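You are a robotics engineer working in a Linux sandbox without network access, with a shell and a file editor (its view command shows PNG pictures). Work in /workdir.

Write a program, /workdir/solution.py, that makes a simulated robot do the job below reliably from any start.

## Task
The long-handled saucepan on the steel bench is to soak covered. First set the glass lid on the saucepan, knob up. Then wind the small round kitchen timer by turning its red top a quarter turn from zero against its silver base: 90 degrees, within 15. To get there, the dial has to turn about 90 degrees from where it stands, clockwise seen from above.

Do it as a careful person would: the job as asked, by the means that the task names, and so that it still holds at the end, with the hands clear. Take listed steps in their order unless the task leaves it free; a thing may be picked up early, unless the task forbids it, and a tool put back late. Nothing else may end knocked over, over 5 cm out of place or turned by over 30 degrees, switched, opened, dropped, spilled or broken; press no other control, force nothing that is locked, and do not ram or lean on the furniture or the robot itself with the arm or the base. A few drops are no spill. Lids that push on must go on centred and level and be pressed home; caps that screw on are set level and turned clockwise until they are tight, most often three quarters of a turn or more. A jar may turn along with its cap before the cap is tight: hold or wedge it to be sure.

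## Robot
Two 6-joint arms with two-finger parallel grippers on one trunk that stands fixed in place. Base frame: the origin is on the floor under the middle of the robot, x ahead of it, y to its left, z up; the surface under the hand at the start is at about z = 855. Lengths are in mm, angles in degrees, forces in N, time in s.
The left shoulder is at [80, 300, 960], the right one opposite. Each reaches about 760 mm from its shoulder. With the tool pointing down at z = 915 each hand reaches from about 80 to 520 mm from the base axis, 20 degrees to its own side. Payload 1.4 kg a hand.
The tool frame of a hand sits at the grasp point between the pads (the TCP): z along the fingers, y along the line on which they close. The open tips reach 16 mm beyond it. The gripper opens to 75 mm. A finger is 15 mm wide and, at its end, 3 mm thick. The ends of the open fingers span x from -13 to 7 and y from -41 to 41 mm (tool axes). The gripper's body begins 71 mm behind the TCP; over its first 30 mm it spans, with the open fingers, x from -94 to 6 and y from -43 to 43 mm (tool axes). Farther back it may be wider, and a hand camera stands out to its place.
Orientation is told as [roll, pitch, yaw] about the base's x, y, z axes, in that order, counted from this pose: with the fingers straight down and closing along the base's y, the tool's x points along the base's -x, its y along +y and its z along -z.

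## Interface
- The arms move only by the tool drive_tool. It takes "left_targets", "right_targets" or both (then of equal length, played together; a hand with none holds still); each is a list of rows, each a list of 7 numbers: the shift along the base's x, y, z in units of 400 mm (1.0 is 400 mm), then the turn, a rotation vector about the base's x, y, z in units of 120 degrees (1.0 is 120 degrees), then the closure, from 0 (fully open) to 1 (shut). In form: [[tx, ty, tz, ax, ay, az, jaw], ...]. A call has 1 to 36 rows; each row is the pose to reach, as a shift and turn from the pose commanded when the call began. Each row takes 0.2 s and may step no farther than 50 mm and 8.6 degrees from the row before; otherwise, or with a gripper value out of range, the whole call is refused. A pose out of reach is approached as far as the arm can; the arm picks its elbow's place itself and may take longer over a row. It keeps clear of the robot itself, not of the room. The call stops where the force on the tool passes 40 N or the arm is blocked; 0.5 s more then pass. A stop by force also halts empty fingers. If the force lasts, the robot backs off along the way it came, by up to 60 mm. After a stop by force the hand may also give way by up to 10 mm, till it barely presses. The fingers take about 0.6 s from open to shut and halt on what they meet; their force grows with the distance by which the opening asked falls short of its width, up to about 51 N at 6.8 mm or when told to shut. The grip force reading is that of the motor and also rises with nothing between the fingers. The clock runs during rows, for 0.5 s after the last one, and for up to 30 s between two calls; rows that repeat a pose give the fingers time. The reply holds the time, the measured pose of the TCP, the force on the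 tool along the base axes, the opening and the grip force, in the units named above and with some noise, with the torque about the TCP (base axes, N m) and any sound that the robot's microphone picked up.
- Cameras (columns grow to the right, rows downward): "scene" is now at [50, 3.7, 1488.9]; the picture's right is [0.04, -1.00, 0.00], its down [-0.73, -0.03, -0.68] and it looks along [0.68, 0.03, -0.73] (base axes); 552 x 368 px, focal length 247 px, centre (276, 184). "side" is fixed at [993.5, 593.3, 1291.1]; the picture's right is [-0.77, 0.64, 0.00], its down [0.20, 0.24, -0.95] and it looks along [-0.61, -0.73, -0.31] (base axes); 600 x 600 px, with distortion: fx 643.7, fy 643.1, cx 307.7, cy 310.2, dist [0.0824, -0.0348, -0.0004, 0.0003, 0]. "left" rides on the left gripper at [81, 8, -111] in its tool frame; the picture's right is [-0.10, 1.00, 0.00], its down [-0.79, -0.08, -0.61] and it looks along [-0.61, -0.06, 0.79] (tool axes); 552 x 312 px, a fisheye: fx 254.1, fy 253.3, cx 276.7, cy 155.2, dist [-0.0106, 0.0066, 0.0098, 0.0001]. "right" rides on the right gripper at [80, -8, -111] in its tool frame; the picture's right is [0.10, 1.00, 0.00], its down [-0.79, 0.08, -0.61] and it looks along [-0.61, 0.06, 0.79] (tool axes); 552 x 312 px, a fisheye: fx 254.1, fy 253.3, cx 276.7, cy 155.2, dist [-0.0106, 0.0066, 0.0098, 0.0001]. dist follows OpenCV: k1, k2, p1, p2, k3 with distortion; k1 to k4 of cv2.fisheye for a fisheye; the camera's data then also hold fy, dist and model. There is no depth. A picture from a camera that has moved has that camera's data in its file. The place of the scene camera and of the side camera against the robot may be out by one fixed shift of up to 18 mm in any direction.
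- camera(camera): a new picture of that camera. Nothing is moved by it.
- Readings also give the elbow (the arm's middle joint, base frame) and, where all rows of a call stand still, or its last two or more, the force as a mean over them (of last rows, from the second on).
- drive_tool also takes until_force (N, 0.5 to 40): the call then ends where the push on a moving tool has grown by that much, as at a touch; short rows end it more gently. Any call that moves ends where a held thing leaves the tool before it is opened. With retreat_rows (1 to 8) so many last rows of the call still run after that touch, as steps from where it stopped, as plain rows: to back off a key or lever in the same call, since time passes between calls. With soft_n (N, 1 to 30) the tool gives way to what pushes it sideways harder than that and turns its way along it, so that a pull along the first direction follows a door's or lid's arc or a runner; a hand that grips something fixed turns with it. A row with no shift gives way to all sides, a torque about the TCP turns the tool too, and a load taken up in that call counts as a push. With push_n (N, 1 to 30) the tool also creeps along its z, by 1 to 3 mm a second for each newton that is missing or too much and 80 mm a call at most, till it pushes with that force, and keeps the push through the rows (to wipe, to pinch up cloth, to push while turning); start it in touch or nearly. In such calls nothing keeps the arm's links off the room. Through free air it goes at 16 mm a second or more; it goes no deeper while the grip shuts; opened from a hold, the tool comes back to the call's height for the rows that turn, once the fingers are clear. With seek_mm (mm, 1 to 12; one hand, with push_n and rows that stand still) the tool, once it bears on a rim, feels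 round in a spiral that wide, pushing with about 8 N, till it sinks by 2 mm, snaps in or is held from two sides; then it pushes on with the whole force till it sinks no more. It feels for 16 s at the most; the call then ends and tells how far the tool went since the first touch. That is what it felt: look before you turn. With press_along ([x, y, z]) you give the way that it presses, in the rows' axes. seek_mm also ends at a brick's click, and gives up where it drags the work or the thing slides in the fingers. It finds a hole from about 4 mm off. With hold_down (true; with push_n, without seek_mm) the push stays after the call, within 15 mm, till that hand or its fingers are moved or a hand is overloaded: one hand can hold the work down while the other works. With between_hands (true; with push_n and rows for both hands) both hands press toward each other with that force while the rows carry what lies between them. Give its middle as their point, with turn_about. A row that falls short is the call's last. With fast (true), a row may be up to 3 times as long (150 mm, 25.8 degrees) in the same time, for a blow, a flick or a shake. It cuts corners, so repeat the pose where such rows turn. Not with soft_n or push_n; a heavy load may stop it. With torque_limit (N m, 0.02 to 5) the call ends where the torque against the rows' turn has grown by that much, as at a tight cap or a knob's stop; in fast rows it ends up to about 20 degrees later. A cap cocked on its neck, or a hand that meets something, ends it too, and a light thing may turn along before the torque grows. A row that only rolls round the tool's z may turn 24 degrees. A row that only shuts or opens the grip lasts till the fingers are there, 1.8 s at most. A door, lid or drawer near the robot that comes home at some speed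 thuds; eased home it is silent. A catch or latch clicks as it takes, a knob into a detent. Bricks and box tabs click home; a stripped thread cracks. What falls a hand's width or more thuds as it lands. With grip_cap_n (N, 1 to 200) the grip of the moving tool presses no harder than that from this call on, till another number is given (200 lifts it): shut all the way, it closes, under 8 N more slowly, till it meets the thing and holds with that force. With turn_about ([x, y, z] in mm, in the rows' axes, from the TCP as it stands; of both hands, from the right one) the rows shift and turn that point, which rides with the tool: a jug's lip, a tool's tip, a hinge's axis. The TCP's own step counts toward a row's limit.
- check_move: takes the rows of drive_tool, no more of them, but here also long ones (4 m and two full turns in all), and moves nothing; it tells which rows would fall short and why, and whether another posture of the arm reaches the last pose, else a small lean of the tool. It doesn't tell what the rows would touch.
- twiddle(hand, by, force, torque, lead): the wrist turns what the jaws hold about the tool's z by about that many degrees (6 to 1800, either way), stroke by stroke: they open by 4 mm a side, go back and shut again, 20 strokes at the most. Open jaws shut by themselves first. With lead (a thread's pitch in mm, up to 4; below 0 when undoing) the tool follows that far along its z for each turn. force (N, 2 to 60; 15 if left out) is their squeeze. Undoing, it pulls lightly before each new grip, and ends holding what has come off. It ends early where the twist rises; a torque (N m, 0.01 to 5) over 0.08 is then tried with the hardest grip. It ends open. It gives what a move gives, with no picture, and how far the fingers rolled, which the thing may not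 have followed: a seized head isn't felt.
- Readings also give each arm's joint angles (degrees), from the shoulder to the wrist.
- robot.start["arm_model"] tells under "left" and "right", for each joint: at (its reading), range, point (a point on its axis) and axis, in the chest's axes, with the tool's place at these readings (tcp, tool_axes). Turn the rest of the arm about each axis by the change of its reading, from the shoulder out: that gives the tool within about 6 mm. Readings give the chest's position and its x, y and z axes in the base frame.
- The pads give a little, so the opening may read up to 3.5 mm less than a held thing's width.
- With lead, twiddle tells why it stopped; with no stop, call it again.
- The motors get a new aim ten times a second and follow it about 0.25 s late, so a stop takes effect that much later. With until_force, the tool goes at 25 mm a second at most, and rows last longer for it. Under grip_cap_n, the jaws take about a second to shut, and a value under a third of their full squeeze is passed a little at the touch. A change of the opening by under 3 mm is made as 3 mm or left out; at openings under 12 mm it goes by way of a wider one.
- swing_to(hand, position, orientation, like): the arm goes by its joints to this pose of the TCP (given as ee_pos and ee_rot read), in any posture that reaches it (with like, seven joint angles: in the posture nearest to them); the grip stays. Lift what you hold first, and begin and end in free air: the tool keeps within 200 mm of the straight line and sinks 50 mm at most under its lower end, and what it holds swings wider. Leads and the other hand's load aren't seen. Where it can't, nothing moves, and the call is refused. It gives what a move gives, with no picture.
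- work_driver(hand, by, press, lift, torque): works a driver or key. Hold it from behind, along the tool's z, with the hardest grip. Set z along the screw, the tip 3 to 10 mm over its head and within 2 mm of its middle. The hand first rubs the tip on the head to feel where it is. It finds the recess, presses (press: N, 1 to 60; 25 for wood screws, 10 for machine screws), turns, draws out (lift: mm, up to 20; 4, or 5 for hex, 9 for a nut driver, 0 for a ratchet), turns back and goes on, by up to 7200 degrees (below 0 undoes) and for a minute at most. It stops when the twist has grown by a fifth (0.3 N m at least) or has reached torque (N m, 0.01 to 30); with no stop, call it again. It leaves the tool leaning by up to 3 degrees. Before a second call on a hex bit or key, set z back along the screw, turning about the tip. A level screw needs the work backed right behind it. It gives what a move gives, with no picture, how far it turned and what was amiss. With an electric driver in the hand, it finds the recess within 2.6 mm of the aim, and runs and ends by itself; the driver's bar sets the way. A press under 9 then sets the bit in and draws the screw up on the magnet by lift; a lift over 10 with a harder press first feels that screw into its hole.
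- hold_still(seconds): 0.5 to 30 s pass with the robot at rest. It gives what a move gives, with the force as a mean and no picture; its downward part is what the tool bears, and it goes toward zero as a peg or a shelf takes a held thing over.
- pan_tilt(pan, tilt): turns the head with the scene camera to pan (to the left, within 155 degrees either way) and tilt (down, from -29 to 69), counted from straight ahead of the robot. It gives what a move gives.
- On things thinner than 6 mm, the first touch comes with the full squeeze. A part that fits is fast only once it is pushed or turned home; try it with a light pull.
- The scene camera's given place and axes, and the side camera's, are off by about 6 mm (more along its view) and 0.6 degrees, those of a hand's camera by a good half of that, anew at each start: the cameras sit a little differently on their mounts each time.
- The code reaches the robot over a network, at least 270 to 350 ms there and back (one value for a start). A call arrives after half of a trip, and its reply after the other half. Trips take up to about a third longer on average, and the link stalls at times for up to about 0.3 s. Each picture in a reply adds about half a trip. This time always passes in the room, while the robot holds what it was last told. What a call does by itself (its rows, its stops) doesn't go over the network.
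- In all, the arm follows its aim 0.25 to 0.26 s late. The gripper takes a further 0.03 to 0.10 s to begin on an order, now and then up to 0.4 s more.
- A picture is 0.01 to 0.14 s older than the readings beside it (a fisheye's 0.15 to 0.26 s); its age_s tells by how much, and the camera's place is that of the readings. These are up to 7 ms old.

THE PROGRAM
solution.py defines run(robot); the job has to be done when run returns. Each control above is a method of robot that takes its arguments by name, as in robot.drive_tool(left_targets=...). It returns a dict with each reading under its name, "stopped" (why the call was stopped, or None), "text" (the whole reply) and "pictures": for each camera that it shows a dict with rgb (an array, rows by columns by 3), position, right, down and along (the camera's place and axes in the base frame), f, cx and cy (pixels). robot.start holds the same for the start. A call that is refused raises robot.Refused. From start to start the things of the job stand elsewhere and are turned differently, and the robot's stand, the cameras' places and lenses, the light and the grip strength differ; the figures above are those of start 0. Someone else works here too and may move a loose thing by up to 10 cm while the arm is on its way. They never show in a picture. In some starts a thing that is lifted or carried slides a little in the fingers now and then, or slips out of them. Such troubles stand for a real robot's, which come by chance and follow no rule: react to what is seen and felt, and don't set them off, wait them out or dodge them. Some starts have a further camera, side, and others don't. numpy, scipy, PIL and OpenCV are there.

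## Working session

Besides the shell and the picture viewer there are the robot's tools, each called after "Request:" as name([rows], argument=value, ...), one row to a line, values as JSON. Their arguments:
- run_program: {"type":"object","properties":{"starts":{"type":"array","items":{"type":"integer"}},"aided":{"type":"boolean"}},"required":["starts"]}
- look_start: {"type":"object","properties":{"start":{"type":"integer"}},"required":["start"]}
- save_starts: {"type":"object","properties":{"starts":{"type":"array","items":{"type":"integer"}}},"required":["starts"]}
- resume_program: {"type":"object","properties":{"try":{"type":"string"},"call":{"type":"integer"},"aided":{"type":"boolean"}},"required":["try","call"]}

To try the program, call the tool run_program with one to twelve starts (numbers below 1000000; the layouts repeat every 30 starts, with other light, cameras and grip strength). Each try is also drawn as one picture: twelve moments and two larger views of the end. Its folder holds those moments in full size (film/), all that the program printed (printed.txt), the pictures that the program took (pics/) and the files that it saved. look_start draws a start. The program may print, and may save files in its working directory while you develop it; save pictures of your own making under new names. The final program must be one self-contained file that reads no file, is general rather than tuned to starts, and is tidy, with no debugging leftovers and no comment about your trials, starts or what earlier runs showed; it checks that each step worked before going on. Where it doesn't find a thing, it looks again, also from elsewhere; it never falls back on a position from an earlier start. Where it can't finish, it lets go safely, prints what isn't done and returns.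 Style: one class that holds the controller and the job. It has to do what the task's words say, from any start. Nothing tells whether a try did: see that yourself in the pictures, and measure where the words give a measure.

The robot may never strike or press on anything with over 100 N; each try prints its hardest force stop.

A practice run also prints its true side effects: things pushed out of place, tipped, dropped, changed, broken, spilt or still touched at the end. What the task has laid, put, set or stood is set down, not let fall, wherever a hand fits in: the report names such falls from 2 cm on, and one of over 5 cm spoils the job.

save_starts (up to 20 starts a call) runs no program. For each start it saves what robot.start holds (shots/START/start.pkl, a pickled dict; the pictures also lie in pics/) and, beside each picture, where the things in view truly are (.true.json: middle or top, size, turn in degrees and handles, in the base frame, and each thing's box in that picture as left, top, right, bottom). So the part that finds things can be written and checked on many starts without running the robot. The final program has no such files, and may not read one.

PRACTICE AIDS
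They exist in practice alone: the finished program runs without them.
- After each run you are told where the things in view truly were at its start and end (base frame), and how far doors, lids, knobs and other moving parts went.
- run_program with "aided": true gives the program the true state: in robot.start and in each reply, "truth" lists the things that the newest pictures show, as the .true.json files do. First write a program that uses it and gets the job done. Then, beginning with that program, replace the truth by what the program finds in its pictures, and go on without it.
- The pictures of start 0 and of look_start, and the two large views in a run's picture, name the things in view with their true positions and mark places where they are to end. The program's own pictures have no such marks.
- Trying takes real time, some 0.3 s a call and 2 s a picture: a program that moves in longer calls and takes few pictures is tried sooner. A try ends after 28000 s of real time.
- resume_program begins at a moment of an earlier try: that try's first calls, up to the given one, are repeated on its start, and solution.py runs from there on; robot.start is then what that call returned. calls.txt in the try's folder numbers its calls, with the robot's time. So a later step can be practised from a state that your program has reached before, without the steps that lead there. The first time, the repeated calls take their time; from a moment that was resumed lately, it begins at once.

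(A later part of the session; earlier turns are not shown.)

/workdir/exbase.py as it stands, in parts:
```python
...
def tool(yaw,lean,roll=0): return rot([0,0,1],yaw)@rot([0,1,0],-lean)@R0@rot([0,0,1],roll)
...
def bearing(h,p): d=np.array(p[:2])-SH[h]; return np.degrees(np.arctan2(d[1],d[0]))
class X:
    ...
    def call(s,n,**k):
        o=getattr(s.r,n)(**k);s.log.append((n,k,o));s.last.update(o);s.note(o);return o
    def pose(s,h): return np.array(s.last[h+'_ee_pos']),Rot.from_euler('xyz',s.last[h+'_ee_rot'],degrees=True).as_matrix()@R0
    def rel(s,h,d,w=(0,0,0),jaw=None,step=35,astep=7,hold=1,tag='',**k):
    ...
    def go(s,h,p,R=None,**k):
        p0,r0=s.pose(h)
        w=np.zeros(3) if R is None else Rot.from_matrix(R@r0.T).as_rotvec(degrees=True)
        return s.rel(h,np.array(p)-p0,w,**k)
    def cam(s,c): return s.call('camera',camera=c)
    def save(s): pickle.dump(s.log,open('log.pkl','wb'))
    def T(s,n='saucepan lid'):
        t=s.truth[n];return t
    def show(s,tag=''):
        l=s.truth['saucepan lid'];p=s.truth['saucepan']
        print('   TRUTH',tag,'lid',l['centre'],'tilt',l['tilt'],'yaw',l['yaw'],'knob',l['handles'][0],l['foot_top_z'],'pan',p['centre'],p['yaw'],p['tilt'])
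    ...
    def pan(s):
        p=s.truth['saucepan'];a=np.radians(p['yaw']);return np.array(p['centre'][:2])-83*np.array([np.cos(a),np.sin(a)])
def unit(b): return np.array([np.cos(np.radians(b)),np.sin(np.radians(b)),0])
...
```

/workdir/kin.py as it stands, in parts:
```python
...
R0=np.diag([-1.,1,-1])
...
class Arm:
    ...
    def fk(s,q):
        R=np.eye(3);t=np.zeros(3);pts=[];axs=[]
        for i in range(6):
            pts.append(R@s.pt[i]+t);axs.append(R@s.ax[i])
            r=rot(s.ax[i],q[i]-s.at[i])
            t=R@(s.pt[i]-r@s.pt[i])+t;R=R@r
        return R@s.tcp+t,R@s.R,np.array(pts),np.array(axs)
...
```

View /workdir/v/a.png

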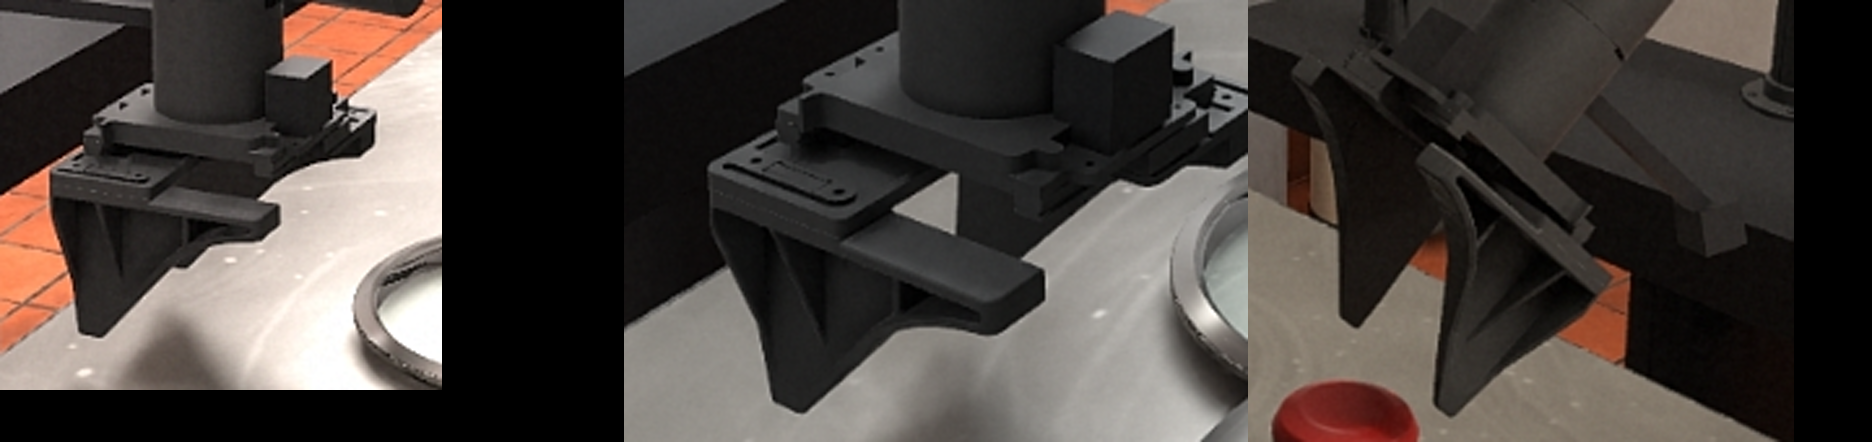

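```bash
cd /workdir; cat exbase.py > solution.py; cat >> solution.py <<'E'
def run(robot):
    x=X(robot);h='right'
    try:
        x.call('pan_tilt',pan=0,tilt=45);x.cam('scene')
        x.rel('right',[0,0,70])
        k=np.array(x.T()['handles'][0]);b=bearing(h,k);u=unit(b);L=58
        x.go(h,k-30*u+[0,0,30],tool(b,L));x.cam(h)
        k=np.array(x.T()['handles'][0])
        x.go(h,k,tool(b,L));x.go(h,k,tool(b,L))
        x.rel(h,[0,0,0],jaw=1,hold=2)
        x.rel(h,[0,0,38],-4*x.pose(h)[1][:,1]);x.show('lift')
        x.rel(h,[-60,0,0]);x.rel(h,[0,0,100])
        c=np.r_[x.pan(),1020];b=bearing(h,c);u=unit(b);v=unit(b+90)
        x.go(h,c,tool(b,L));x.cam(h)
        for off in (4*v,7*v,10*v,-14*v,5*u,-8*u,12*u):
            for i in range(3):
                x.rel(h,np.r_[x.pan()+off[:2]-x.T()['centre'][:2],990-x.T()['centre'][2]])
            x.show(f'HOVER {off}')
            x.rel(h,[0,0,-20],step=5);x.show('D1')
            x.rel(h,[0,0,-25],step=5);x.show('D2')
            x.rel(h,[0,0,0],jaw=0,hold=3);x.show('OPEN')
            x.cam(h);x.cam('scene')
            k=np.array(x.T()['handles'][0])
            x.go(h,k,tool(b,L));x.go(h,k,tool(b,L))
            x.rel(h,[0,0,0],jaw=1,hold=2)
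            x.rel(h,[0,0,55],-4*x.pose(h)[1][:,1]);x.show('lift')
        x.rel(h,[0,0,-55],step=5);x.rel(h,[0,0,0],jaw=0,hold=3)
    finally: x.save()
E
```

```text
(no output)
```

Request:
run_program(starts=[16], aided=true)

```text
start 16: the program ran to its end; ended at 136 s after 99 calls; force stops 0; side effects: none; picture: runs/007_start16/film.png
truly, at the start (base frame, mm): saucepan lid middle [520.0, -170.0, 884.0], turned -90.0 degrees; saucepan middle [580.0, -33.0, 904.0], turned -90.0 degrees; dial middle [427.0, 165.0, 903.0], turned to 0.0 degrees (shut 0.0, open 355.0); kitchen timer middle [427.0, 165.0, 872.0], turned 134.0 degrees; cutlery drawer middle [514.0, -425.0, 680.0], slid to 0.0 (shut 0.0, open 400.0); utensil drawer middle [519.0, 45.0, 704.0], slid to 0.0 (shut 0.0, open 400.0); carrot end middle [735.0, 275.0, 863.0], turned -10.0 degrees; sponge middle [620.0, 580.0, 871.0]; scouring pad middle [750.0, -190.0, 860.0], turned -90.0 degrees; steam pan middle [710.0, -510.0, 905.0], turned -90.0 degrees; carrot end middle [775.0, 260.0, 863.0], turned -90.0 degrees; carrot end middle [800.0, 220.0, 863.0], turned -50.0 degrees
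truly, at the end (base frame, mm): saucepan lid middle [591.0, 60.0, 971.0], turned -79.0 degrees; saucepan middle [585.0, -23.0, 904.0], turned -93.0 degrees; dial middle [427.0, 165.0, 903.0], turned to 0.0 degrees (shut 0.0, open 355.0); kitchen timer middle [427.0, 165.0, 872.0], turned 134.0 degrees; steel scourer middle [790.0, -50.0, 872.0], turned -90.0 degrees; carrot end middle [735.0, 275.0, 863.0], turned -10.0 degrees; carrot end middle [800.0, 220.0, 863.0], turned -50.0 degrees; utensil drawer middle [519.0, 45.0, 704.0], slid to 0.0 (shut 0.0, open 400.0); carrot end middle [775.0, 260.0, 863.0], turned -90.0 degrees; scouring pad middle [750.0, -190.0, 860.0], turned -90.0 degrees; sanitiser pump middle [931.0, -10.0, 1074.0], slid to -0.0 (shut 0.0, open 20.0); sponge middle [620.0, 580.0, 871.0]; dish soap pump middle [931.0, 150.0, 1074.0], slid to -0.0 (shut 0.0, open 20.0); sanitiser bottle middle [950.0, -10.0, 947.0], turned -90.0 degrees; dish soap bottle middle [950.0, 150.0, 947.0], turned -90.0 degrees; measuring jug middle [900.0, -230.0, 927.0], turned -90.0 degrees
truly, parts that move: dial turns from 0 (shut) to 355 (open) degrees: 0 at the start, 0 to 0 on the way, 0 at the end; cutlery drawer slides from 0 (shut) to 400 (open) mm: 0 at the start, 0 to 0 on the way, 0 at the end; utensil drawer slides from 0 (shut) to 400 (open) mm: 0 at the start, 0 to 0 on the way, 0 at the end; towel drawer slides from 0 (shut) to 400 (open) mm: 0 at the start, 0 to 0 on the way, 0 at the end; sanitiser pump slides from 0 (shut) to 20 (open) mm: -0 at the start, -0 to -0 on the way, -0 at the end; dish soap pump slides from 0 (shut) to 20 (open) mm: -0 at the start, -0 to -0 on the way, -0 at the end
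07] w 39.3 52.7 t 115.8 None []
88  right d [ -1.7   2.6 -10. ] w [0. 0. 0.] moved [  2.3   2.7 -21. ] pos [604.4, 75.0, 1011.1] [-0.1, -57.1, 34.1] F [13.3, 9.2, 1.5] [-0.04, 0.02, 0.09] w 39.3 52.8 t 117.2 None []
   TRUTH HOVER [10.   6.7  0. ] lid [605.0, 66.0, 983.0] tilt 4 yaw -80.0 knob [606.0, 67.0, 1006.0] [945.0, 1021.0] pan [583.0, -24.0, 904.0] -93.0 0
89  right d [  0.   0. -20.] w [0. 0. 0.] moved [ 0.8  1.  -0.4] pos [605.2, 76.0, 1010.7] [-0.2, -59.9, 34.1] F [6.1, 3.5, 1.3] [0.02, -0.08, 0.01] w 39.3 53.4 t 119.0 None []
   TRUTH D1 lid [607.0, 68.0, 980.0] tilt 2 yaw -80.0 knob [607.0, 68.0, 1003.0] [947.0, 1013.0] pan [583.0, -24.0, 904.0] -93.0 0
90  right d [  0.   0. -25.] w [0. 0. 0.] moved [ 3.1  1.3 -3.3] pos [608.3, 77.3, 1007.4] [-1.2, -62.7, 34.9] F [5.1, 3.7, 2.2] [-0.21, 0.07, -0.05] w 39.3 52.8 t 121.0 None []
   TRUTH D2 lid [611.0, 69.0, 977.0] tilt 1 yaw -80.0 knob [610.0, 69.0, 1000.0] [946.0, 1008.0] pan [583.0, -24.0, 904.0] -93.0 0
91  right d [0. 0. 0.] w [0. 0. 0.] moved [ 0.9 -1.3  0.2] pos [609.2, 76.0, 1007.6] [-1.4, -62.7, 35.0] F [-0.8, 0.4, -0.2] [-0.01, 0.0, -0.02] w 75.0 0.0 t 124.1 None []
   TRUTH OPEN lid [602.0, 64.0, 974.0] tilt 9 yaw -80.0 knob [599.0, 63.0, 997.0] [929.0, 1019.0] pan [583.0, -24.0, 904.0] -93.0 0
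94  right d [-10.2 -13.  -10.6] w [-2.1  4.3  0.2] moved [ -8.5 -10.3  -8.2] pos [600.7, 65.7, 999.4] [-0.2, -59.2, 33.8] F [-8.0, -5.3, -1.7] [0.02, -0.11, 0.04] w 75.0 0.1 t 126.2 None []
95  right d [-1.7 -2.7 -2.4] w [-0.6  1.1  0.3] moved [-1.7 -2.5 -0.1] pos [599.0, 63.2, 999.3] [0.1, -58.4, 33.7] F [-2.6, -1.4, 0.0] [0.01, -0.07, -0.03] w 75.0 0.0 t 127.4 None []
96  right d [0. 0. 0.] w [0. 0. 0.] moved [-1.5  5.   7.2] pos [597.5, 68.2, 1006.5] [1.6, -59.2, 33.2] F [-6.0, -3.0, 0.3] [0.01, -0.22, -0.02] w 39.5 53.3 t 129.2 None []
97  right d [ 0.  0. 55.] w [ 2.3 -3.3 -0.1] moved [-11.2 -10.   12.1] pos [586.3, 58.2, 1018.6] [1.6, -55.7, 33.1] F [-5.4, -2.6, -5.0] [0.03, -0.05, -0.01] w 39.5 52.9 t 130.8 None []
   TRUTH lift lid [587.0, 53.0, 986.0] tilt 1 yaw -79.0 knob [586.0, 53.0, 1009.0] [955.0, 1018.0] pan [583.0, -24.0, 904.0] -93.0 0
98  right d [  0.   0. -55.] w [0. 0. 0.] moved [  4.6   7.7 -16.5] pos [590.9, 65.9, 1002.1] [3.4, -61.0, 32.0] F [3.7, 3.2, 4.2] [-0.01, 0.14, 0.0] w 39.5 53.0 t 134.0 None []
99  right d [0. 0. 0.] w [0. 0. 0.] moved [ 0.1 -1.6 -6.3] pos [591.0, 64.3, 995.8] [3.0, -60.6, 32.2] F [-4.8, -2.9, 0.0] [0.02, 0.02, 0.04] w 75.0 0.1 t 135.8 None []
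```

```bash
cd /workdir; R=$(ls -d runs/* | tail -1); grep TRUTH $R/printed.txt | cut -c10-170; sed -n 5,30p $R/printed.txt | grep -v TRUTH| cut -c1-190
```

```text
lift lid [510.0, -176.0, 889.0] tilt 2 yaw -90.0 knob [511.0, -176.0, 912.0] [856.0, 922.0] pan [580.0, -33.0, 904.0] -90.0 0
HOVER [-2.2  3.3  0. ] lid [579.0, 54.0, 990.0] tilt 1 yaw -72.0 knob [579.0, 54.0, 1014.0] [960.0, 1021.0] pan [580.0, -33.0, 904.0] -90.0 0
D1 lid [581.0, 52.0, 972.0] tilt 1 yaw -73.0 knob [582.0, 53.0, 995.0] [942.0, 1002.0] pan [580.0, -32.0, 904.0] -90.0 0
D2 lid [584.0, 54.0, 971.0] tilt 0 yaw -73.0 knob [584.0, 54.0, 994.0] [941.0, 1001.0] pan [582.0, -30.0, 904.0] -91.0 0
OPEN lid [584.0, 54.0, 971.0] tilt 0 yaw -73.0 knob [584.0, 54.0, 994.0] [941.0, 1001.0] pan [582.0, -30.0, 904.0] -91.0 0
lift lid [575.0, 45.0, 982.0] tilt 3 yaw -73.0 knob [576.0, 45.0, 1005.0] [946.0, 1018.0] pan [582.0, -31.0, 904.0] -91.0 0
HOVER [-3.9  5.8  0. ] lid [579.0, 59.0, 995.0] tilt 3 yaw -73.0 knob [580.0, 60.0, 1018.0] [960.0, 1030.0] pan [582.0, -31.0, 904.0] -91.0 0
D1 lid [582.0, 59.0, 979.0] tilt 3 yaw -74.0 knob [582.0, 60.0, 1002.0] [944.0, 1013.0] pan [582.0, -30.0, 904.0] -91.0 0
D2 lid [586.0, 59.0, 975.0] tilt 1 yaw -74.0 knob [586.0, 59.0, 998.0] [944.0, 1005.0] pan [583.0, -27.0, 904.0] -92.0 0
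OPEN lid [585.0, 56.0, 970.0] tilt 0 yaw -74.0 knob [585.0, 56.0, 994.0] [941.0, 1000.0] pan [583.0, -27.0, 904.0] -92.0 0
lift lid [573.0, 45.0, 976.0] tilt 4 yaw -74.0 knob [574.0, 46.0, 999.0] [940.0, 1013.0] pan [581.0, -29.0, 904.0] -91.0 0
HOVER [-5.6  8.3  0. ] lid [577.0, 63.0, 992.0] tilt 2 yaw -75.0 knob [577.0, 63.0, 1016.0] [959.0, 1025.0] pan [581.0, -28.0, 904.0] -92.0 0
D1 lid [580.0, 63.0, 978.0] tilt 1 yaw -76.0 knob [580.0, 63.0, 1001.0] [947.0, 1008.0] pan [581.0, -27.0, 904.0] -92.0 0
D2 lid [586.0, 70.0, 976.0] tilt 2 yaw -76.0 knob [586.0, 70.0, 1000.0] [944.0, 1009.0] pan [581.0, -26.0, 904.0] -92.0 0
OPEN lid [586.0, 68.0, 974.0] tilt 6 yaw -75.0 knob [586.0, 66.0, 997.0] [933.0, 1015.0] pan [581.0, -26.0, 904.0] -92.0 0
lift lid [577.0, 53.0, 980.0] tilt 3 yaw -76.0 knob [578.0, 52.0, 1003.0] [945.0, 1015.0] pan [581.0, -27.0, 904.0] -92.0 0
HOVER [  7.8 -11.6  -0. ] lid [593.0, 42.0, 980.0] tilt 2 yaw -77.0 knob [593.0, 42.0, 1003.0] [946.0, 1014.0] pan [581.0, -27.0, 904.0] -92.0 0
D1 lid [593.0, 42.0, 980.0] tilt 2 yaw -77.0 knob [593.0, 41.0, 1004.0] [947.0, 1014.0] pan [581.0, -27.0, 904.0] -92.0 0
D2 lid [597.0, 44.0, 979.0] tilt 1 yaw -77.0 knob [598.0, 43.0, 1002.0] [948.0, 1011.0] pan [581.0, -27.0, 904.0] -92.0 0
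OPEN lid [595.0, 46.0, 974.0] tilt 7 yaw -77.0 knob [593.0, 48.0, 997.0] [930.0, 1019.0] pan [581.0, -27.0, 904.0] -92.0 0
lift lid [583.0, 37.0, 983.0] tilt 3 yaw -77.0 knob [583.0, 38.0, 1006.0] [947.0, 1019.0] pan [581.0, -27.0, 904.0] -92.0 0
HOVER [4.1 2.8 0. ] lid [590.0, 61.0, 1004.0] tilt 2 yaw -77.0 knob [590.0, 62.0, 1027.0] [971.0, 1037.0] pan [582.0, -26.0, 904.0] -93.0 0
D1 lid [591.0, 61.0, 979.0] tilt 2 yaw -77.0 knob [591.0, 62.0, 1002.0] [946.0, 1012.0] pan [582.0, -26.0, 904.0] -93.0 0
D2 lid [593.0, 62.0, 976.0] tilt 2 yaw -77.0 knob [592.0, 62.0, 999.0] [942.0, 1009.0] pan [583.0, -23.0, 904.0] -93.0 0
OPEN lid [592.0, 62.0, 974.0] tilt 3 yaw -77.0 knob [591.0, 61.0, 997.0] [940.0, 1007.0] pan [583.0, -23.0, 904.0] -93.0 0
lift lid [582.0, 51.0, 985.0] tilt 0 yaw -79.0 knob [583.0, 51.0, 1008.0] [955.0, 1015.0] pan [583.0, -24.0, 904.0] -93.0 0
HOVER [-6.6 -4.5 -0. ] lid [580.0, 57.0, 1001.0] tilt 1 yaw -79.0 knob [580.0, 56.0, 1025.0] [971.0, 1032.0] pan [583.0, -24.0, 904.0] -93.0 0
D1 lid [581.0, 57.0, 977.0] tilt 1 yaw -79.0 knob [581.0, 57.0, 1000.0] [946.0, 1007.0] pan [583.0, -24.0, 904.0] -93.0 0
D2 lid [583.0, 58.0, 974.0] tilt 2 yaw -79.0 knob [584.0, 59.0, 997.0] [940.0, 1009.0] pan [583.0, -24.0, 904.0] -93.0 0
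OPEN lid [582.0, 57.0, 973.0] tilt 3 yaw -79.0 knob [583.0, 58.0, 997.0] [939.0, 1008.0] pan [583.0, -24.0, 904.0] -93.0 0
lift lid [574.0, 47.0, 987.0] tilt 6 yaw -80.0 knob [576.0, 49.0, 1010.0] [947.0, 1028.0] pan [583.0, -24.0, 904.0] -93.0 0
HOVER [10.   6.7  0. ] lid [605.0, 66.0, 983.0] tilt 4 yaw -80.0 knob [606.0, 67.0, 1006.0] [945.0, 1021.0] pan [583.0, -24.0, 904.0] -93.0 0
D1 lid [607.0, 68.0, 980.0] tilt 2 yaw -80.0 knob [607.0, 68.0, 1003.0] [947.0, 1013.0] pan [583.0, -24.0, 904.0] -93.0 0
D2 lid [611.0, 69.0, 977.0] tilt 1 yaw -80.0 knob [610.0, 69.0, 1000.0] [946.0, 1008.0] pan [583.0, -24.0, 904.0] -93.0 0
OPEN lid [602.0, 64.0, 974.0] tilt 9 yaw -80.0 knob [599.0, 63.0, 997.0] [929.0, 1019.0] pan [583.0, -24.0, 904.0] -93.0 0
lift lid [587.0, 53.0, 986.0] tilt 1 yaw -79.0 knob [586.0, 53.0, 1009.0] [955.0, 1018.0] pan [583.0, -24.0, 904.0] -93.0 0
8  right d [0. 0. 0.] w [0. 0. 0.] moved [3.8 1.5 4.9] pos [522.9, -168.5, 910.8] [-0.5, -58.8, 16.3] F [-3.3, -1.0, 0.9] [0.02, -0.24, -0.01] w 39.5 53.2 t 10.5 None []
9  right d [ 0.  0. 38.] w [ 1.1 -3.8  0. ] moved [-10.1  -4.    6.4] pos [512.8, -172.5, 917.2] [-0.4, -57.1, 16.3] F [4.3, 1.1, -4.4] [0.01, -0.09, -0.03] w 39.5 52.8 t 11.9 None []
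10  right d [-60.   0.   0.] w [0. 0. 0.] moved [-63.   -1.6   1.7] pos [449.8, -174.1, 918.9] [-0.9, -56.3, 16.8] F [4.0, 1.7, -3.4] [-0.03, 0.06, 0.04] w 39.5 53.5 t 13.3 None []
11  right d [  0.   0. 100.] w [0. 0. 0.] moved [ 1.4  0.6 96.7] pos [451.2, -173.5, 1015.6] [-1.1, -56.3, 16.9] F [0.0, -1.1, -6.2] [-0.01, -0.09, 0.04] w 39.5 52.6 t 14.9 None []
12  right d [128.8 223.5   4.4] w [ 1.3 -1.3 18. ] moved [132.1 220.4   7.6] pos [583.3, 46.9, 1023.2] [0.7, -59.1, 32.4] F [-1.8, -0.4, -2.7] [-0.03, -0.07, -0.04] w 39.5 52.9 t 17.6 None [
14  right d [-6.2 13.3 -2. ] w [0. 0. 0.] moved [-7.5 13.  -4.5] pos [575.8, 59.9, 1018.7] [0.4, -58.6, 33.3] F [-9.0, -7.1, -6.4] [0.06, -0.07, 0.0] w 39.5 52.7 t 19.3 None []
15  right d [0.8 1.3 2. ] w [0. 0. 0.] moved [1.6 1.6 2.7] pos [577.4, 61.5, 1021.4] [0.4, -58.7, 33.4] F [-10.4, -6.8, -6.4] [0.04, -0.1, 0.03] w 39.5 53.0 t 20.5 None []
16  right d [-1.2 -0.7  0. ] w [0. 0. 0.] moved [0.  0.  0.3] pos [577.4, 61.5, 1021.7] [0.4, -58.7, 33.4] F [0.5, -0.1, -2.2] [-0.01, -0.05, 0.01] w 39.5 52.7 t 21.7 None []
17  right d [  0.   0. -20.] w [0. 0. 0.] moved [  2.   -0.5 -18. ] pos [579.4, 61.0, 1003.7] [0.0, -58.9, 33.3] F [6.6, 4.8, 2.1] [0.05, 0.05, 0.02] w 39.5 53.0 t 23.5 None []
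18  right d [  0.   0. -25.] w [0. 0. 0.] moved [ 2.1  1.8 -2.1] pos [581.5, 62.8, 1001.6] [0.5, -61.9, 32.7] F [3.6, 2.2, 4.4] [-0.08, 0.13, -0.01] w 39.5 53.3 t 25.5 None []
19  right d [0. 0. 0.] w [0. 0. 0.] moved [ 0.9  0.8 -2.2] pos [582.4, 63.6, 999.4] [0.7, -62.5, 32.6] F [1.3, 1.3, 0.6] [-0.08, 0.08, -0.03] w 74.5 0.2 t 27.3 None []
22  right d [ 1.6 -9.6 -5.4] w [-2.8  3.6  0.7] moved [-0.3 -4.   3. ] pos [582.1, 59.6, 1002.4] [0.1, -59.6, 33.9] F [-5.8, -2.9, -1.4] [0.09, -0.03, -0.03] w 74.5 0.0 t 29.3 None []
23  right d [ 1.9 -5.6 -8.4] w [-0.9  1.3 -0. ] moved [ 3.3 -4.4 -6.7] pos [585.4, 55.2, 995.7] [0.4, -58.2, 34.0] F [-6.8, -3.5, -1.3] [0.04, -0.03, -0.05] w 74.5 0.4 t 30.5 None []
24  right d [0. 0. 0.] w [0. 0. 0.] moved [-0.2  3.3  4.3] pos [585.2, 58.5, 1000.0] [0.6, -59.0, 34.5] F [0.5, 2.1, 2.7] [-0.11, -0.16, -0.11] w 39.4 53.1 t 32.3 None []
25  right d [ 0.  0. 55.] w [ 2.3 -3.3 -0. ] moved [-8.6 -7.7 13.1] pos [576.6, 50.8, 1013.1] [0.4, -55.9, 34.6] F [4.8, 4.0, -0.4] [0.03, 0.02, 0.02] w 39.4 53.4 t 33.8 None []
26  right d [ 4.5 12.8  8. ] w [0. 0. 0.] moved [ 8.8  6.9 15.4] pos [585.4, 57.7, 1028.5] [-0.2, -56.9, 34.7] F [-10.9, -7.6, -7.3] [0.04, -0.16, 0.02] w 39.4 52.9 t 35.0 None []
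27  right d [-6.5  8.8 -8. ] w [0. 0. 0.] moved [ -7.2  10.2 -15.1] pos [578.2, 67.9, 1013.4] [-0.3, -55.9, 35.1] F [3.6, 2.5, -1.3] [-0.04, 0.03, 0.05] w 39.4 53.0 t 36.2 None []
28  right d [ 1.5 -0.2  8. ] w [0. 0. 0.] moved [ 0.8 -0.2 11.8] pos [579.0, 67.7, 1025.2] [-0.3, -56.6, 35.0] F [-9.4, -7.1, -6.5] [0.03, -0.09, 0.03] w 39.4 53.1 t 37.6 None []
29  right d [  0.   0. -20.] w [0. 0. 0.] moved [  2.1   0.6 -15.6] pos [581.1, 68.3, 1009.6] [-0.5, -56.9, 34.8] F [6.8, 4.3, 1.8] [0.04, 0.06, 0.09] w 39.4 53.2 t 39.4 None []
```

```bash
cd /workdir; cat > ident.py <<'E'
import pickle,sys,numpy as np
from kin import *
np.set_printoptions(precision=2,suppress=True,linewidth=200)
def run(f,h,show=False):
    log=pickle.load(open(f,'rb'));st=log[0][2]
    a=Arm(st['arm_model'][h],np.array([0,0,960.]))
    pose=lambda o:(np.array(o[h+'_ee_pos']),Rot.from_euler('xyz',o[h+'_ee_rot'],degrees=True).as_matrix()@R0)
    pc,Rc=pose(st);out=[];jaw=0
    for i,(n,k,o) in enumerate(log):
        if n!='drive_tool' or h+'_targets' not in k: continue
        r=np.array(k[h+'_targets'][-1])
        if (jaw>.5 and r[6]<.5) or o['stopped'] or 'push_n' in k or 'fall' in o['text'] or 'short' in o['text']: 
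            if show: print('break',i,[l for l in o['text'].split('\n') if 'short' in l or 'command' in l]);
            break
        jaw=r[6]
        pc=pc+r[:3]*400;Rc=Rot.from_rotvec(r[3:6]*120,degrees=True).as_matrix()@Rc
        q=np.array(o[h+'_joint angles'])[a.k];t,R,pts,axs=a.fk(q);p,Rm=pose(o)
        J=np.r_[np.cross(axs,t-pts).T/1000,axs.T]
        e=np.r_[(pc-p)/1000,Rot.from_matrix(Rc@Rm.T).as_rotvec()]
        dq=np.linalg.solve(J,e);tau=-J.T@np.r_[o[h+'_wrist_force'],o[h+'_wrist_torque']]
        out.append(np.r_[dq,tau,jaw])
        if show: print(i,'fk',t-p,'e',e[:3]*1000,'dq',np.degrees(dq),'tau',tau)
    return np.array(out)
if __name__=='__main__':
    A=run('runs/004_start0/log.pkl','right',True)
    for f,h in[('runs/004_start0','right'),('runs/007_start16','right'),('runs/005_start16','left')]:
        A=run(f+'/log.pkl',h)
        print(f,[np.polyfit(A[:,j],A[:,6+j],1).round(2) for j in range(6)])
E
python3 ident.py
```

```text
3 fk [0.   0.05 0.04] e [ 1.3 -0.4  5.8] dq [-0.06 -0.44 -0.81  0.55 -0.   -0.06] tau [ 0.13 -0.51 -0.42  0.01 -0.07  0.02]
4 fk [-0.31  0.24 -0.46] e [-0.88  1.2   0.3 ] dq [ 0.23 -0.26  0.45 -0.49  0.14 -0.1 ] tau [ 0.34  0.02  0.81  0.49 -0.11  0.03]
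5 fk [-0.18  0.34 -0.  ] e [ 1.79  0.95 -0.4 ] dq [ 0.15  0.42 -0.44  0.02  0.16 -0.15] tau [ 0.13 -0.52 -1.85 -1.   -0.05  0.01]
7 fk [-0.41  0.38 -0.23] e [3.89 0.65 1.2 ] dq [ 0.11  0.58 -1.09  0.41  0.3  -0.13] tau [ 0.05 -0.35 -2.14 -1.24  0.01  0.02]
8 fk [-0.05  0.04  0.11] e [ 1.19  0.15 -1.6 ] dq [ 0.03  0.46 -0.5   0.35  0.09 -0.07] tau [ 0.31  0.04 -0.93 -0.52 -0.08  0.  ]
10 fk [-0.03 -0.5   0.07] e [ 1.19  0.15 -1.7 ] dq [ 0.08  0.45 -0.38  0.13  0.25 -0.1 ] tau [-0.23  0.29 -0.29 -0.25  0.12 -0.06]
12 fk [-0.21  0.18  0.13] e [ 5.69  0.65 19.4 ] dq [ 0.05 -1.56 -0.8  -0.14  0.23 -0.11] tau [ 0.15 -1.46 -1.03 -0.32 -0.05 -0.02]
14 fk [-0.25 -0.25 -0.14] e [ 9.09  1.95 20.4 ] dq [ 0.09 -1.73  0.04 -2.6   0.19  0.18] tau [ 0.28 -1.11  0.29  0.31 -0.05  0.05]
15 fk [-0.24 -0.24 -0.32] e [11.19  2.35 28.2 ] dq [ 0.04 -1.38 -1.7  -1.91  0.06  0.14] tau [ 0.15 -1.82 -1.62 -0.54 -0.01  0.  ]
19 fk [-0.19  0.21 -0.19] e [ 9.09  2.05 30.4 ] dq [ 0.12 -1.8  -0.37 -3.92  0.2  -0.08] tau [-0.13 -1.29 -0.42 -0.12  0.06 -0.03]
21 fk [0.11 0.11 0.01] e [ 9.39  1.95 30.6 ] dq [ 0.1  -1.75 -0.47 -3.88  0.17 -0.09] tau [ 0.13 -1.19 -0.21 -0.02 -0.01  0.03]
22 fk [-0.17  0.04 -0.56] e [ 9.49  1.95 30.8 ] dq [ 0.09 -1.76 -0.51 -3.82  0.17 -0.09] tau [-0.3  -1.11 -0.14  0.03  0.13 -0.03]
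23 fk [-0.07 -0.06 -0.46] e [ 9.59  1.85 30.9 ] dq [ 0.07 -1.75 -0.55 -3.8   0.15 -0.1 ] tau [ 0.13 -1.15  0.21  0.23 -0.03  0.01]
24 fk [-0.07  0.04 -0.46] e [ 9.59  1.95 30.9 ] dq [ 0.09 -1.77 -0.44 -3.98  0.17 -0.09] tau [-0.27 -1.43 -0.87 -0.36  0.11 -0.05]
25 fk [ 0.11 -0.04  0.07] e [12.19  2.75 22.6 ] dq [ 0.08 -0.49 -1.79 -2.02  0.08  0.17] tau [ 0.2  -1.71 -2.66 -1.4  -0.1  -0.01]
26 fk [-0.25  0.06 -0.54] e [10.8   8.18 25.8 ] dq [ 0.12 -0.37 -1.97 -2.46 -0.4   0.02] tau [ 0.63 -1.79 -2.7  -1.54 -0.22  0.08]
30 fk [-0.16  0.18  0.21] e [ 6.8   7.98 25.6 ] dq [ 0.37 -0.8  -0.99 -3.    0.08  0.04] tau [ 0.52 -3.86 -4.38 -3.18 -0.16  0.06]
31 fk [-0.1  -0.36  0.26] e [ 5.7   6.58 25.3 ] dq [ 0.35 -1.54  0.43 -3.68  0.33  0.18] tau [-0.19 -1.44 -1.   -0.43  0.05  0.  ]
32 fk [ 0.08  0.11 -0.16] e [ 5.5   6.28 37.9 ] dq [ 0.31 -2.53  0.03 -3.4   0.26  0.27] tau [ 0.62 -0.88  0.73  1.27 -0.13  0.05]
36 fk [ 0.19 -0.22 -0.15] e [ 6.1   5.68 38.6 ] dq [ 0.23 -2.51 -0.16 -3.23  0.19  0.22] tau [ 0.68 -0.6   1.06  1.47 -0.17  0.06]
37 fk [-0.28  0.29 -0.21] e [ 5.9   4.48 33.  ] dq [ 0.12 -2.42  0.64 -3.61  0.1   0.16] tau [ 0.51 -0.31  1.06  1.27 -0.14  0.04]
38 fk [ 0.1  -0.27  0.56] e [ 5.5   3.78 27.4 ] dq [ 0.05 -1.75  0.11 -2.85 -0.04  0.07] tau [ 0.05  0.04  1.35  1.37 -0.01 -0.03]
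39 fk [ 0.05  0.15 -0.44] e [ 5.4   3.18 21.6 ] dq [ 0.   -1.16 -0.17 -2.36 -0.08  0.04] tau [-0.1   0.85  1.96  1.63  0.07 -0.05]
40 fk [ 0.18 -0.55 -0.26] e [ 5.2   2.58 15.9 ] dq [-0.07 -0.71 -0.16 -2.12 -0.23 -0.04] tau [-0.11  1.1   1.98  1.5   0.03 -0.05]
41 fk [-0.07 -0.02  0.01] e [ 4.7   1.98 10.3 ] dq [-0.09 -0.64  0.71 -2.66 -0.24 -0.1 ] tau [ 0.24  2.1   2.27  1.37  0.04 -0.02]
42 fk [ 0.19 -0.43  0.61] e [4.5  1.28 4.6 ] dq [-0.12 -0.1   0.47 -2.17 -0.16 -0.11] tau [-0.08  1.08  1.12  0.66  0.08 -0.13]
43 fk [-0.23  0.13  0.14] e [ 4.2   0.58 -1.3 ] dq [-0.16  0.4   0.36 -1.75 -0.19 -0.17] tau [-0.15  1.72  1.9   1.1   0.1  -0.14]
break 47 []
runs/004_start0 [array([50.84,  0.06]), array([25.53, -0.12]), array([101.41,   0.44]), array([-9.08, -0.28]), array([ 1.28, -0.02]), array([11.72, -0.  ])]
runs/007_start16 [array([-8.5 ,  0.12]), array([46.69, -0.15]), array([147.23,  -0.19]), array([ 4.21, -0.26]), array([-5.97, -0.01]), array([1.36, 0.02])]
runs/005_start16 [array([47.57,  0.03]), array([120.49,  -0.48]), array([87.32, -0.51]), array([-13.42,  -0.56]), array([-4.55, -0.09]), array([9.09, 0.05])]
```

```bash
cd /workdir; ls; cat exbase.py; cat kin.py; cat geo.py
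```

```text
exbase.py
geo.py
hv.py
ident.py
kin.py
mont.py
pics
runs
shots
solution.py
start0
tab.py
v
import numpy as np, pickle, time
from scipy.spatial.transform import Rotation as Rot
np.set_printoptions(precision=1,suppress=True,linewidth=200)
R0=np.diag([-1.,1,-1])
def rot(axis,deg): return Rot.from_rotvec(np.radians(deg)*np.asarray(axis,float)).as_matrix()
def tool(yaw,lean,roll=0): return rot([0,0,1],yaw)@rot([0,1,0],-lean)@R0@rot([0,0,1],roll)
SH={'left':np.array([60,300.]),'right':np.array([60,-300.])}
def bearing(h,p): d=np.array(p[:2])-SH[h]; return np.degrees(np.arctan2(d[1],d[0]))
class X:
    def __init__(s,robot):
        s.r=robot;s.last=dict(robot.start);s.log=[('start',{},robot.start)];s.jaw={'left':0,'right':0};s.truth={}
        s.note(robot.start)
    def note(s,o):
        for t in o.get('truth',[]) or []:
            if isinstance(t,dict): s.truth[t['name']]=t
    def call(s,n,**k):
        o=getattr(s.r,n)(**k);s.log.append((n,k,o));s.last.update(o);s.note(o);return o
    def pose(s,h): return np.array(s.last[h+'_ee_pos']),Rot.from_euler('xyz',s.last[h+'_ee_rot'],degrees=True).as_matrix()@R0
    def rel(s,h,d,w=(0,0,0),jaw=None,step=35,astep=7,hold=1,tag='',**k):
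        d=np.array(d,float);w=np.array(w,float)
        if jaw is not None:s.jaw[h]=jaw
        n=int(max(1,np.ceil(np.linalg.norm(d)/step),np.ceil(np.linalg.norm(w)/astep)))
        rows=[list(d*min(1,(i+1)/n)/400)+list(w*min(1,(i+1)/n)/120)+[s.jaw[h]] for i in range(n+hold)]
        p0=s.pose(h)[0]
        o=s.call('drive_tool',**{h+'_targets':rows},**k)
        print(len(s.log)-1,tag,h,'d',d,'w',w,'moved',s.pose(h)[0]-p0,'pos',s.last[h+'_ee_pos'],s.last[h+'_ee_rot'],'F',s.last[h+'_wrist_force'],s.last[h+'_wrist_torque'],'w',s.last[h+'_width'],s.last[h+'_finger_force'],'t',s.last['t'],o['stopped'],list(o.get('pictures',{})))
        return o
    def go(s,h,p,R=None,**k):
        p0,r0=s.pose(h)
        w=np.zeros(3) if R is None else Rot.from_matrix(R@r0.T).as_rotvec(degrees=True)
        return s.rel(h,np.array(p)-p0,w,**k)
    def cam(s,c): return s.call('camera',camera=c)
    def save(s): pickle.dump(s.log,open('log.pkl','wb'))
    def T(s,n='saucepan lid'):
        t=s.truth[n];return t
    def show(s,tag=''):
        l=s.truth['saucepan lid'];p=s.truth['saucepan']
        print('   TRUTH',tag,'lid',l['centre'],'tilt',l['tilt'],'yaw',l['yaw'],'knob',l['handles'][0],l['foot_top_z'],'pan',p['centre'],p['yaw'],p['tilt'])
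    def showt(s,tag=''):
        t=s.truth['kitchen timer'];d=s.truth['dial']
        print('   TRUTH',tag,'timer',t['centre'],'yaw',t['yaw'],'tilt',t['tilt'],'dial',d['now'])
    def pan(s):
        p=s.truth['saucepan'];a=np.radians(p['yaw']);return np.array(p['centre'][:2])-83*np.array([np.cos(a),np.sin(a)])
def unit(b): return np.array([np.cos(np.radians(b)),np.sin(np.radians(b)),0])
def turn(x,h,c,deg,per=5,**k):
    n=int(max(1,np.ceil(abs(deg)/per)))
    p=x.pose(h)[0];rows=[]
    for i in range(1,n+3):
        a=deg*min(1,i/n);q=c+rot([0,0,1],a)@(p-c)
        rows.append(list((q-p)/400)+[0,0,a/120,x.jaw[h]])
    o=x.call('drive_tool',left_targets=rows,**k)
    print('turn',deg,k,x.last['left_ee_pos'],x.last['left_ee_rot'],x.last['left_wrist_force'],x.last['left_wrist_torque'],x.last['left_width'],o['stopped']);x.showt()
import numpy as np
from scipy.spatial.transform import Rotation as Rot
from scipy.optimize import least_squares
R0=np.diag([-1.,1,-1])
def rot(axis,deg): return Rot.from_rotvec(np.radians(deg)*np.asarray(axis,float)).as_matrix()
def tool(yaw,lean,roll=0): return rot([0,0,1],yaw)@rot([0,1,0],-lean)@R0@rot([0,0,1],roll)
class Arm:
    def __init__(s,m,chest):
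        k=[i for i,a in enumerate(m['axis']) if np.linalg.norm(a)>.5]
        s.k=k
        s.at=np.array(m['at'])[k]; s.rng=np.array(m['range'])[k]
        s.pt=np.array(m['point'])[k]+chest; s.ax=np.array(m['axis'])[k]
        s.ax/=np.linalg.norm(s.ax,axis=1)[:,None]
        s.tcp=np.array(m['tcp'])+chest; s.R=np.array(m['tool_axes']).T
    def fk(s,q):
        R=np.eye(3);t=np.zeros(3);pts=[];axs=[]
        for i in range(6):
            pts.append(R@s.pt[i]+t);axs.append(R@s.ax[i])
            r=rot(s.ax[i],q[i]-s.at[i])
            t=R@(s.pt[i]-r@s.pt[i])+t;R=R@r
        return R@s.tcp+t,R@s.R,np.array(pts),np.array(axs)
    def ik(s,p,R,q0=None):
        q=np.array(s.at if q0 is None else q0,float)
        lo=s.rng[:,0].copy();hi=s.rng[:,1].copy();lo[2]=15
        for it in range(60):
            t,r,pts,axs=s.fk(q)
            e=np.r_[p-t,200*Rot.from_matrix(R@r.T).as_rotvec()]
            if np.linalg.norm(e)<.05:break
            J=np.r_[np.cross(axs,t-pts).T,200*axs.T]
            d=np.degrees(np.linalg.solve(J.T@J+25*np.eye(6),J.T@e))
            q=np.clip(q+d*min(1,15/np.abs(d).max()),lo,hi)
        return q,np.linalg.norm(e)
if __name__=='__main__':
    import pickle
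    st=pickle.load(open('shots/0/start.pkl','rb'))
    a=Arm(st['arm_model']['right'],np.array([0,0,960.]))
    for z in (880,907,950,1000,1030):
        out=[]
        for th in (0,10,20,30,40,50,55,60,65,70,75,80,90):
            ok=[d for d in range(300,800,5) if a.ik(np.array([60+d,-300,z]),tool(0,th))[1]<1]
            out.append(f'{th}:{min(ok)}-{max(ok)}' if ok else f'{th}:-')
        print(z,' '.join(out))
import numpy as np,cv2,pickle,json
def axes(c): return np.array([c['right'],c['down'],c['along']],float)
def proj(c,P):
    q=(np.asarray(P,float)-np.array(c['position']))@axes(c).T
    m=c.get('model');f=c['f'];fy=c.get('fy',f)
    if m=='fisheye':
        r=np.hypot(q[...,0],q[...,1])+1e-9;t=np.arctan2(r,q[...,2]);k=c['dist']
        s=t*(1+k[0]*t**2+k[1]*t**4+k[2]*t**6+k[3]*t**8)/r
        x,y=q[...,0]*s,q[...,1]*s
    else:
        x,y=q[...,0]/q[...,2],q[...,1]/q[...,2]
        if m=='radial':
            k=c['dist'];r2=x*x+y*y;s=1+k[0]*r2+k[1]*r2*r2+k[4]*r2**3
            x,y=x*s+2*k[2]*x*y+k[3]*(r2+2*x*x),y*s+k[2]*(r2+2*y*y)+2*k[3]*x*y
    return np.stack([c['cx']+f*x,c['cy']+fy*y],-1)
def circ(x,y,z,r,n=90):
    a=np.linspace(0,2*np.pi,n,endpoint=False);return np.c_[x+r*np.cos(a),y+r*np.sin(a),np.full(n,z)]
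def draw(c,sets,S=2,flip=None,crop=None):
    im=cv2.resize(np.ascontiguousarray(c['rgb'][...,::-1]),None,fx=S,fy=S,interpolation=cv2.INTER_CUBIC)
    cols=[(0,255,0),(255,255,0),(0,255,255),(255,0,255)]
    for k,P in enumerate(sets):
        for u in (proj(c,P)+.5)*S-.5:
            if np.all(np.abs(u)<1e4): cv2.circle(im,(int(round(u[0])),int(round(u[1]))),1,cols[k%4],-1)
    if crop is not None: im=im[max(0,int(crop[1]*S)):int(crop[3]*S),max(0,int(crop[0]*S)):int(crop[2]*S)]
    if flip or (flip is None and c.get('model')=='fisheye'): im=im[::-1,::-1].copy()
    return im
def pics(log):
    return [(i,n,p) for i,(_,_,o) in enumerate(log) for n,p in (o.get('pictures') or {}).items()]
```

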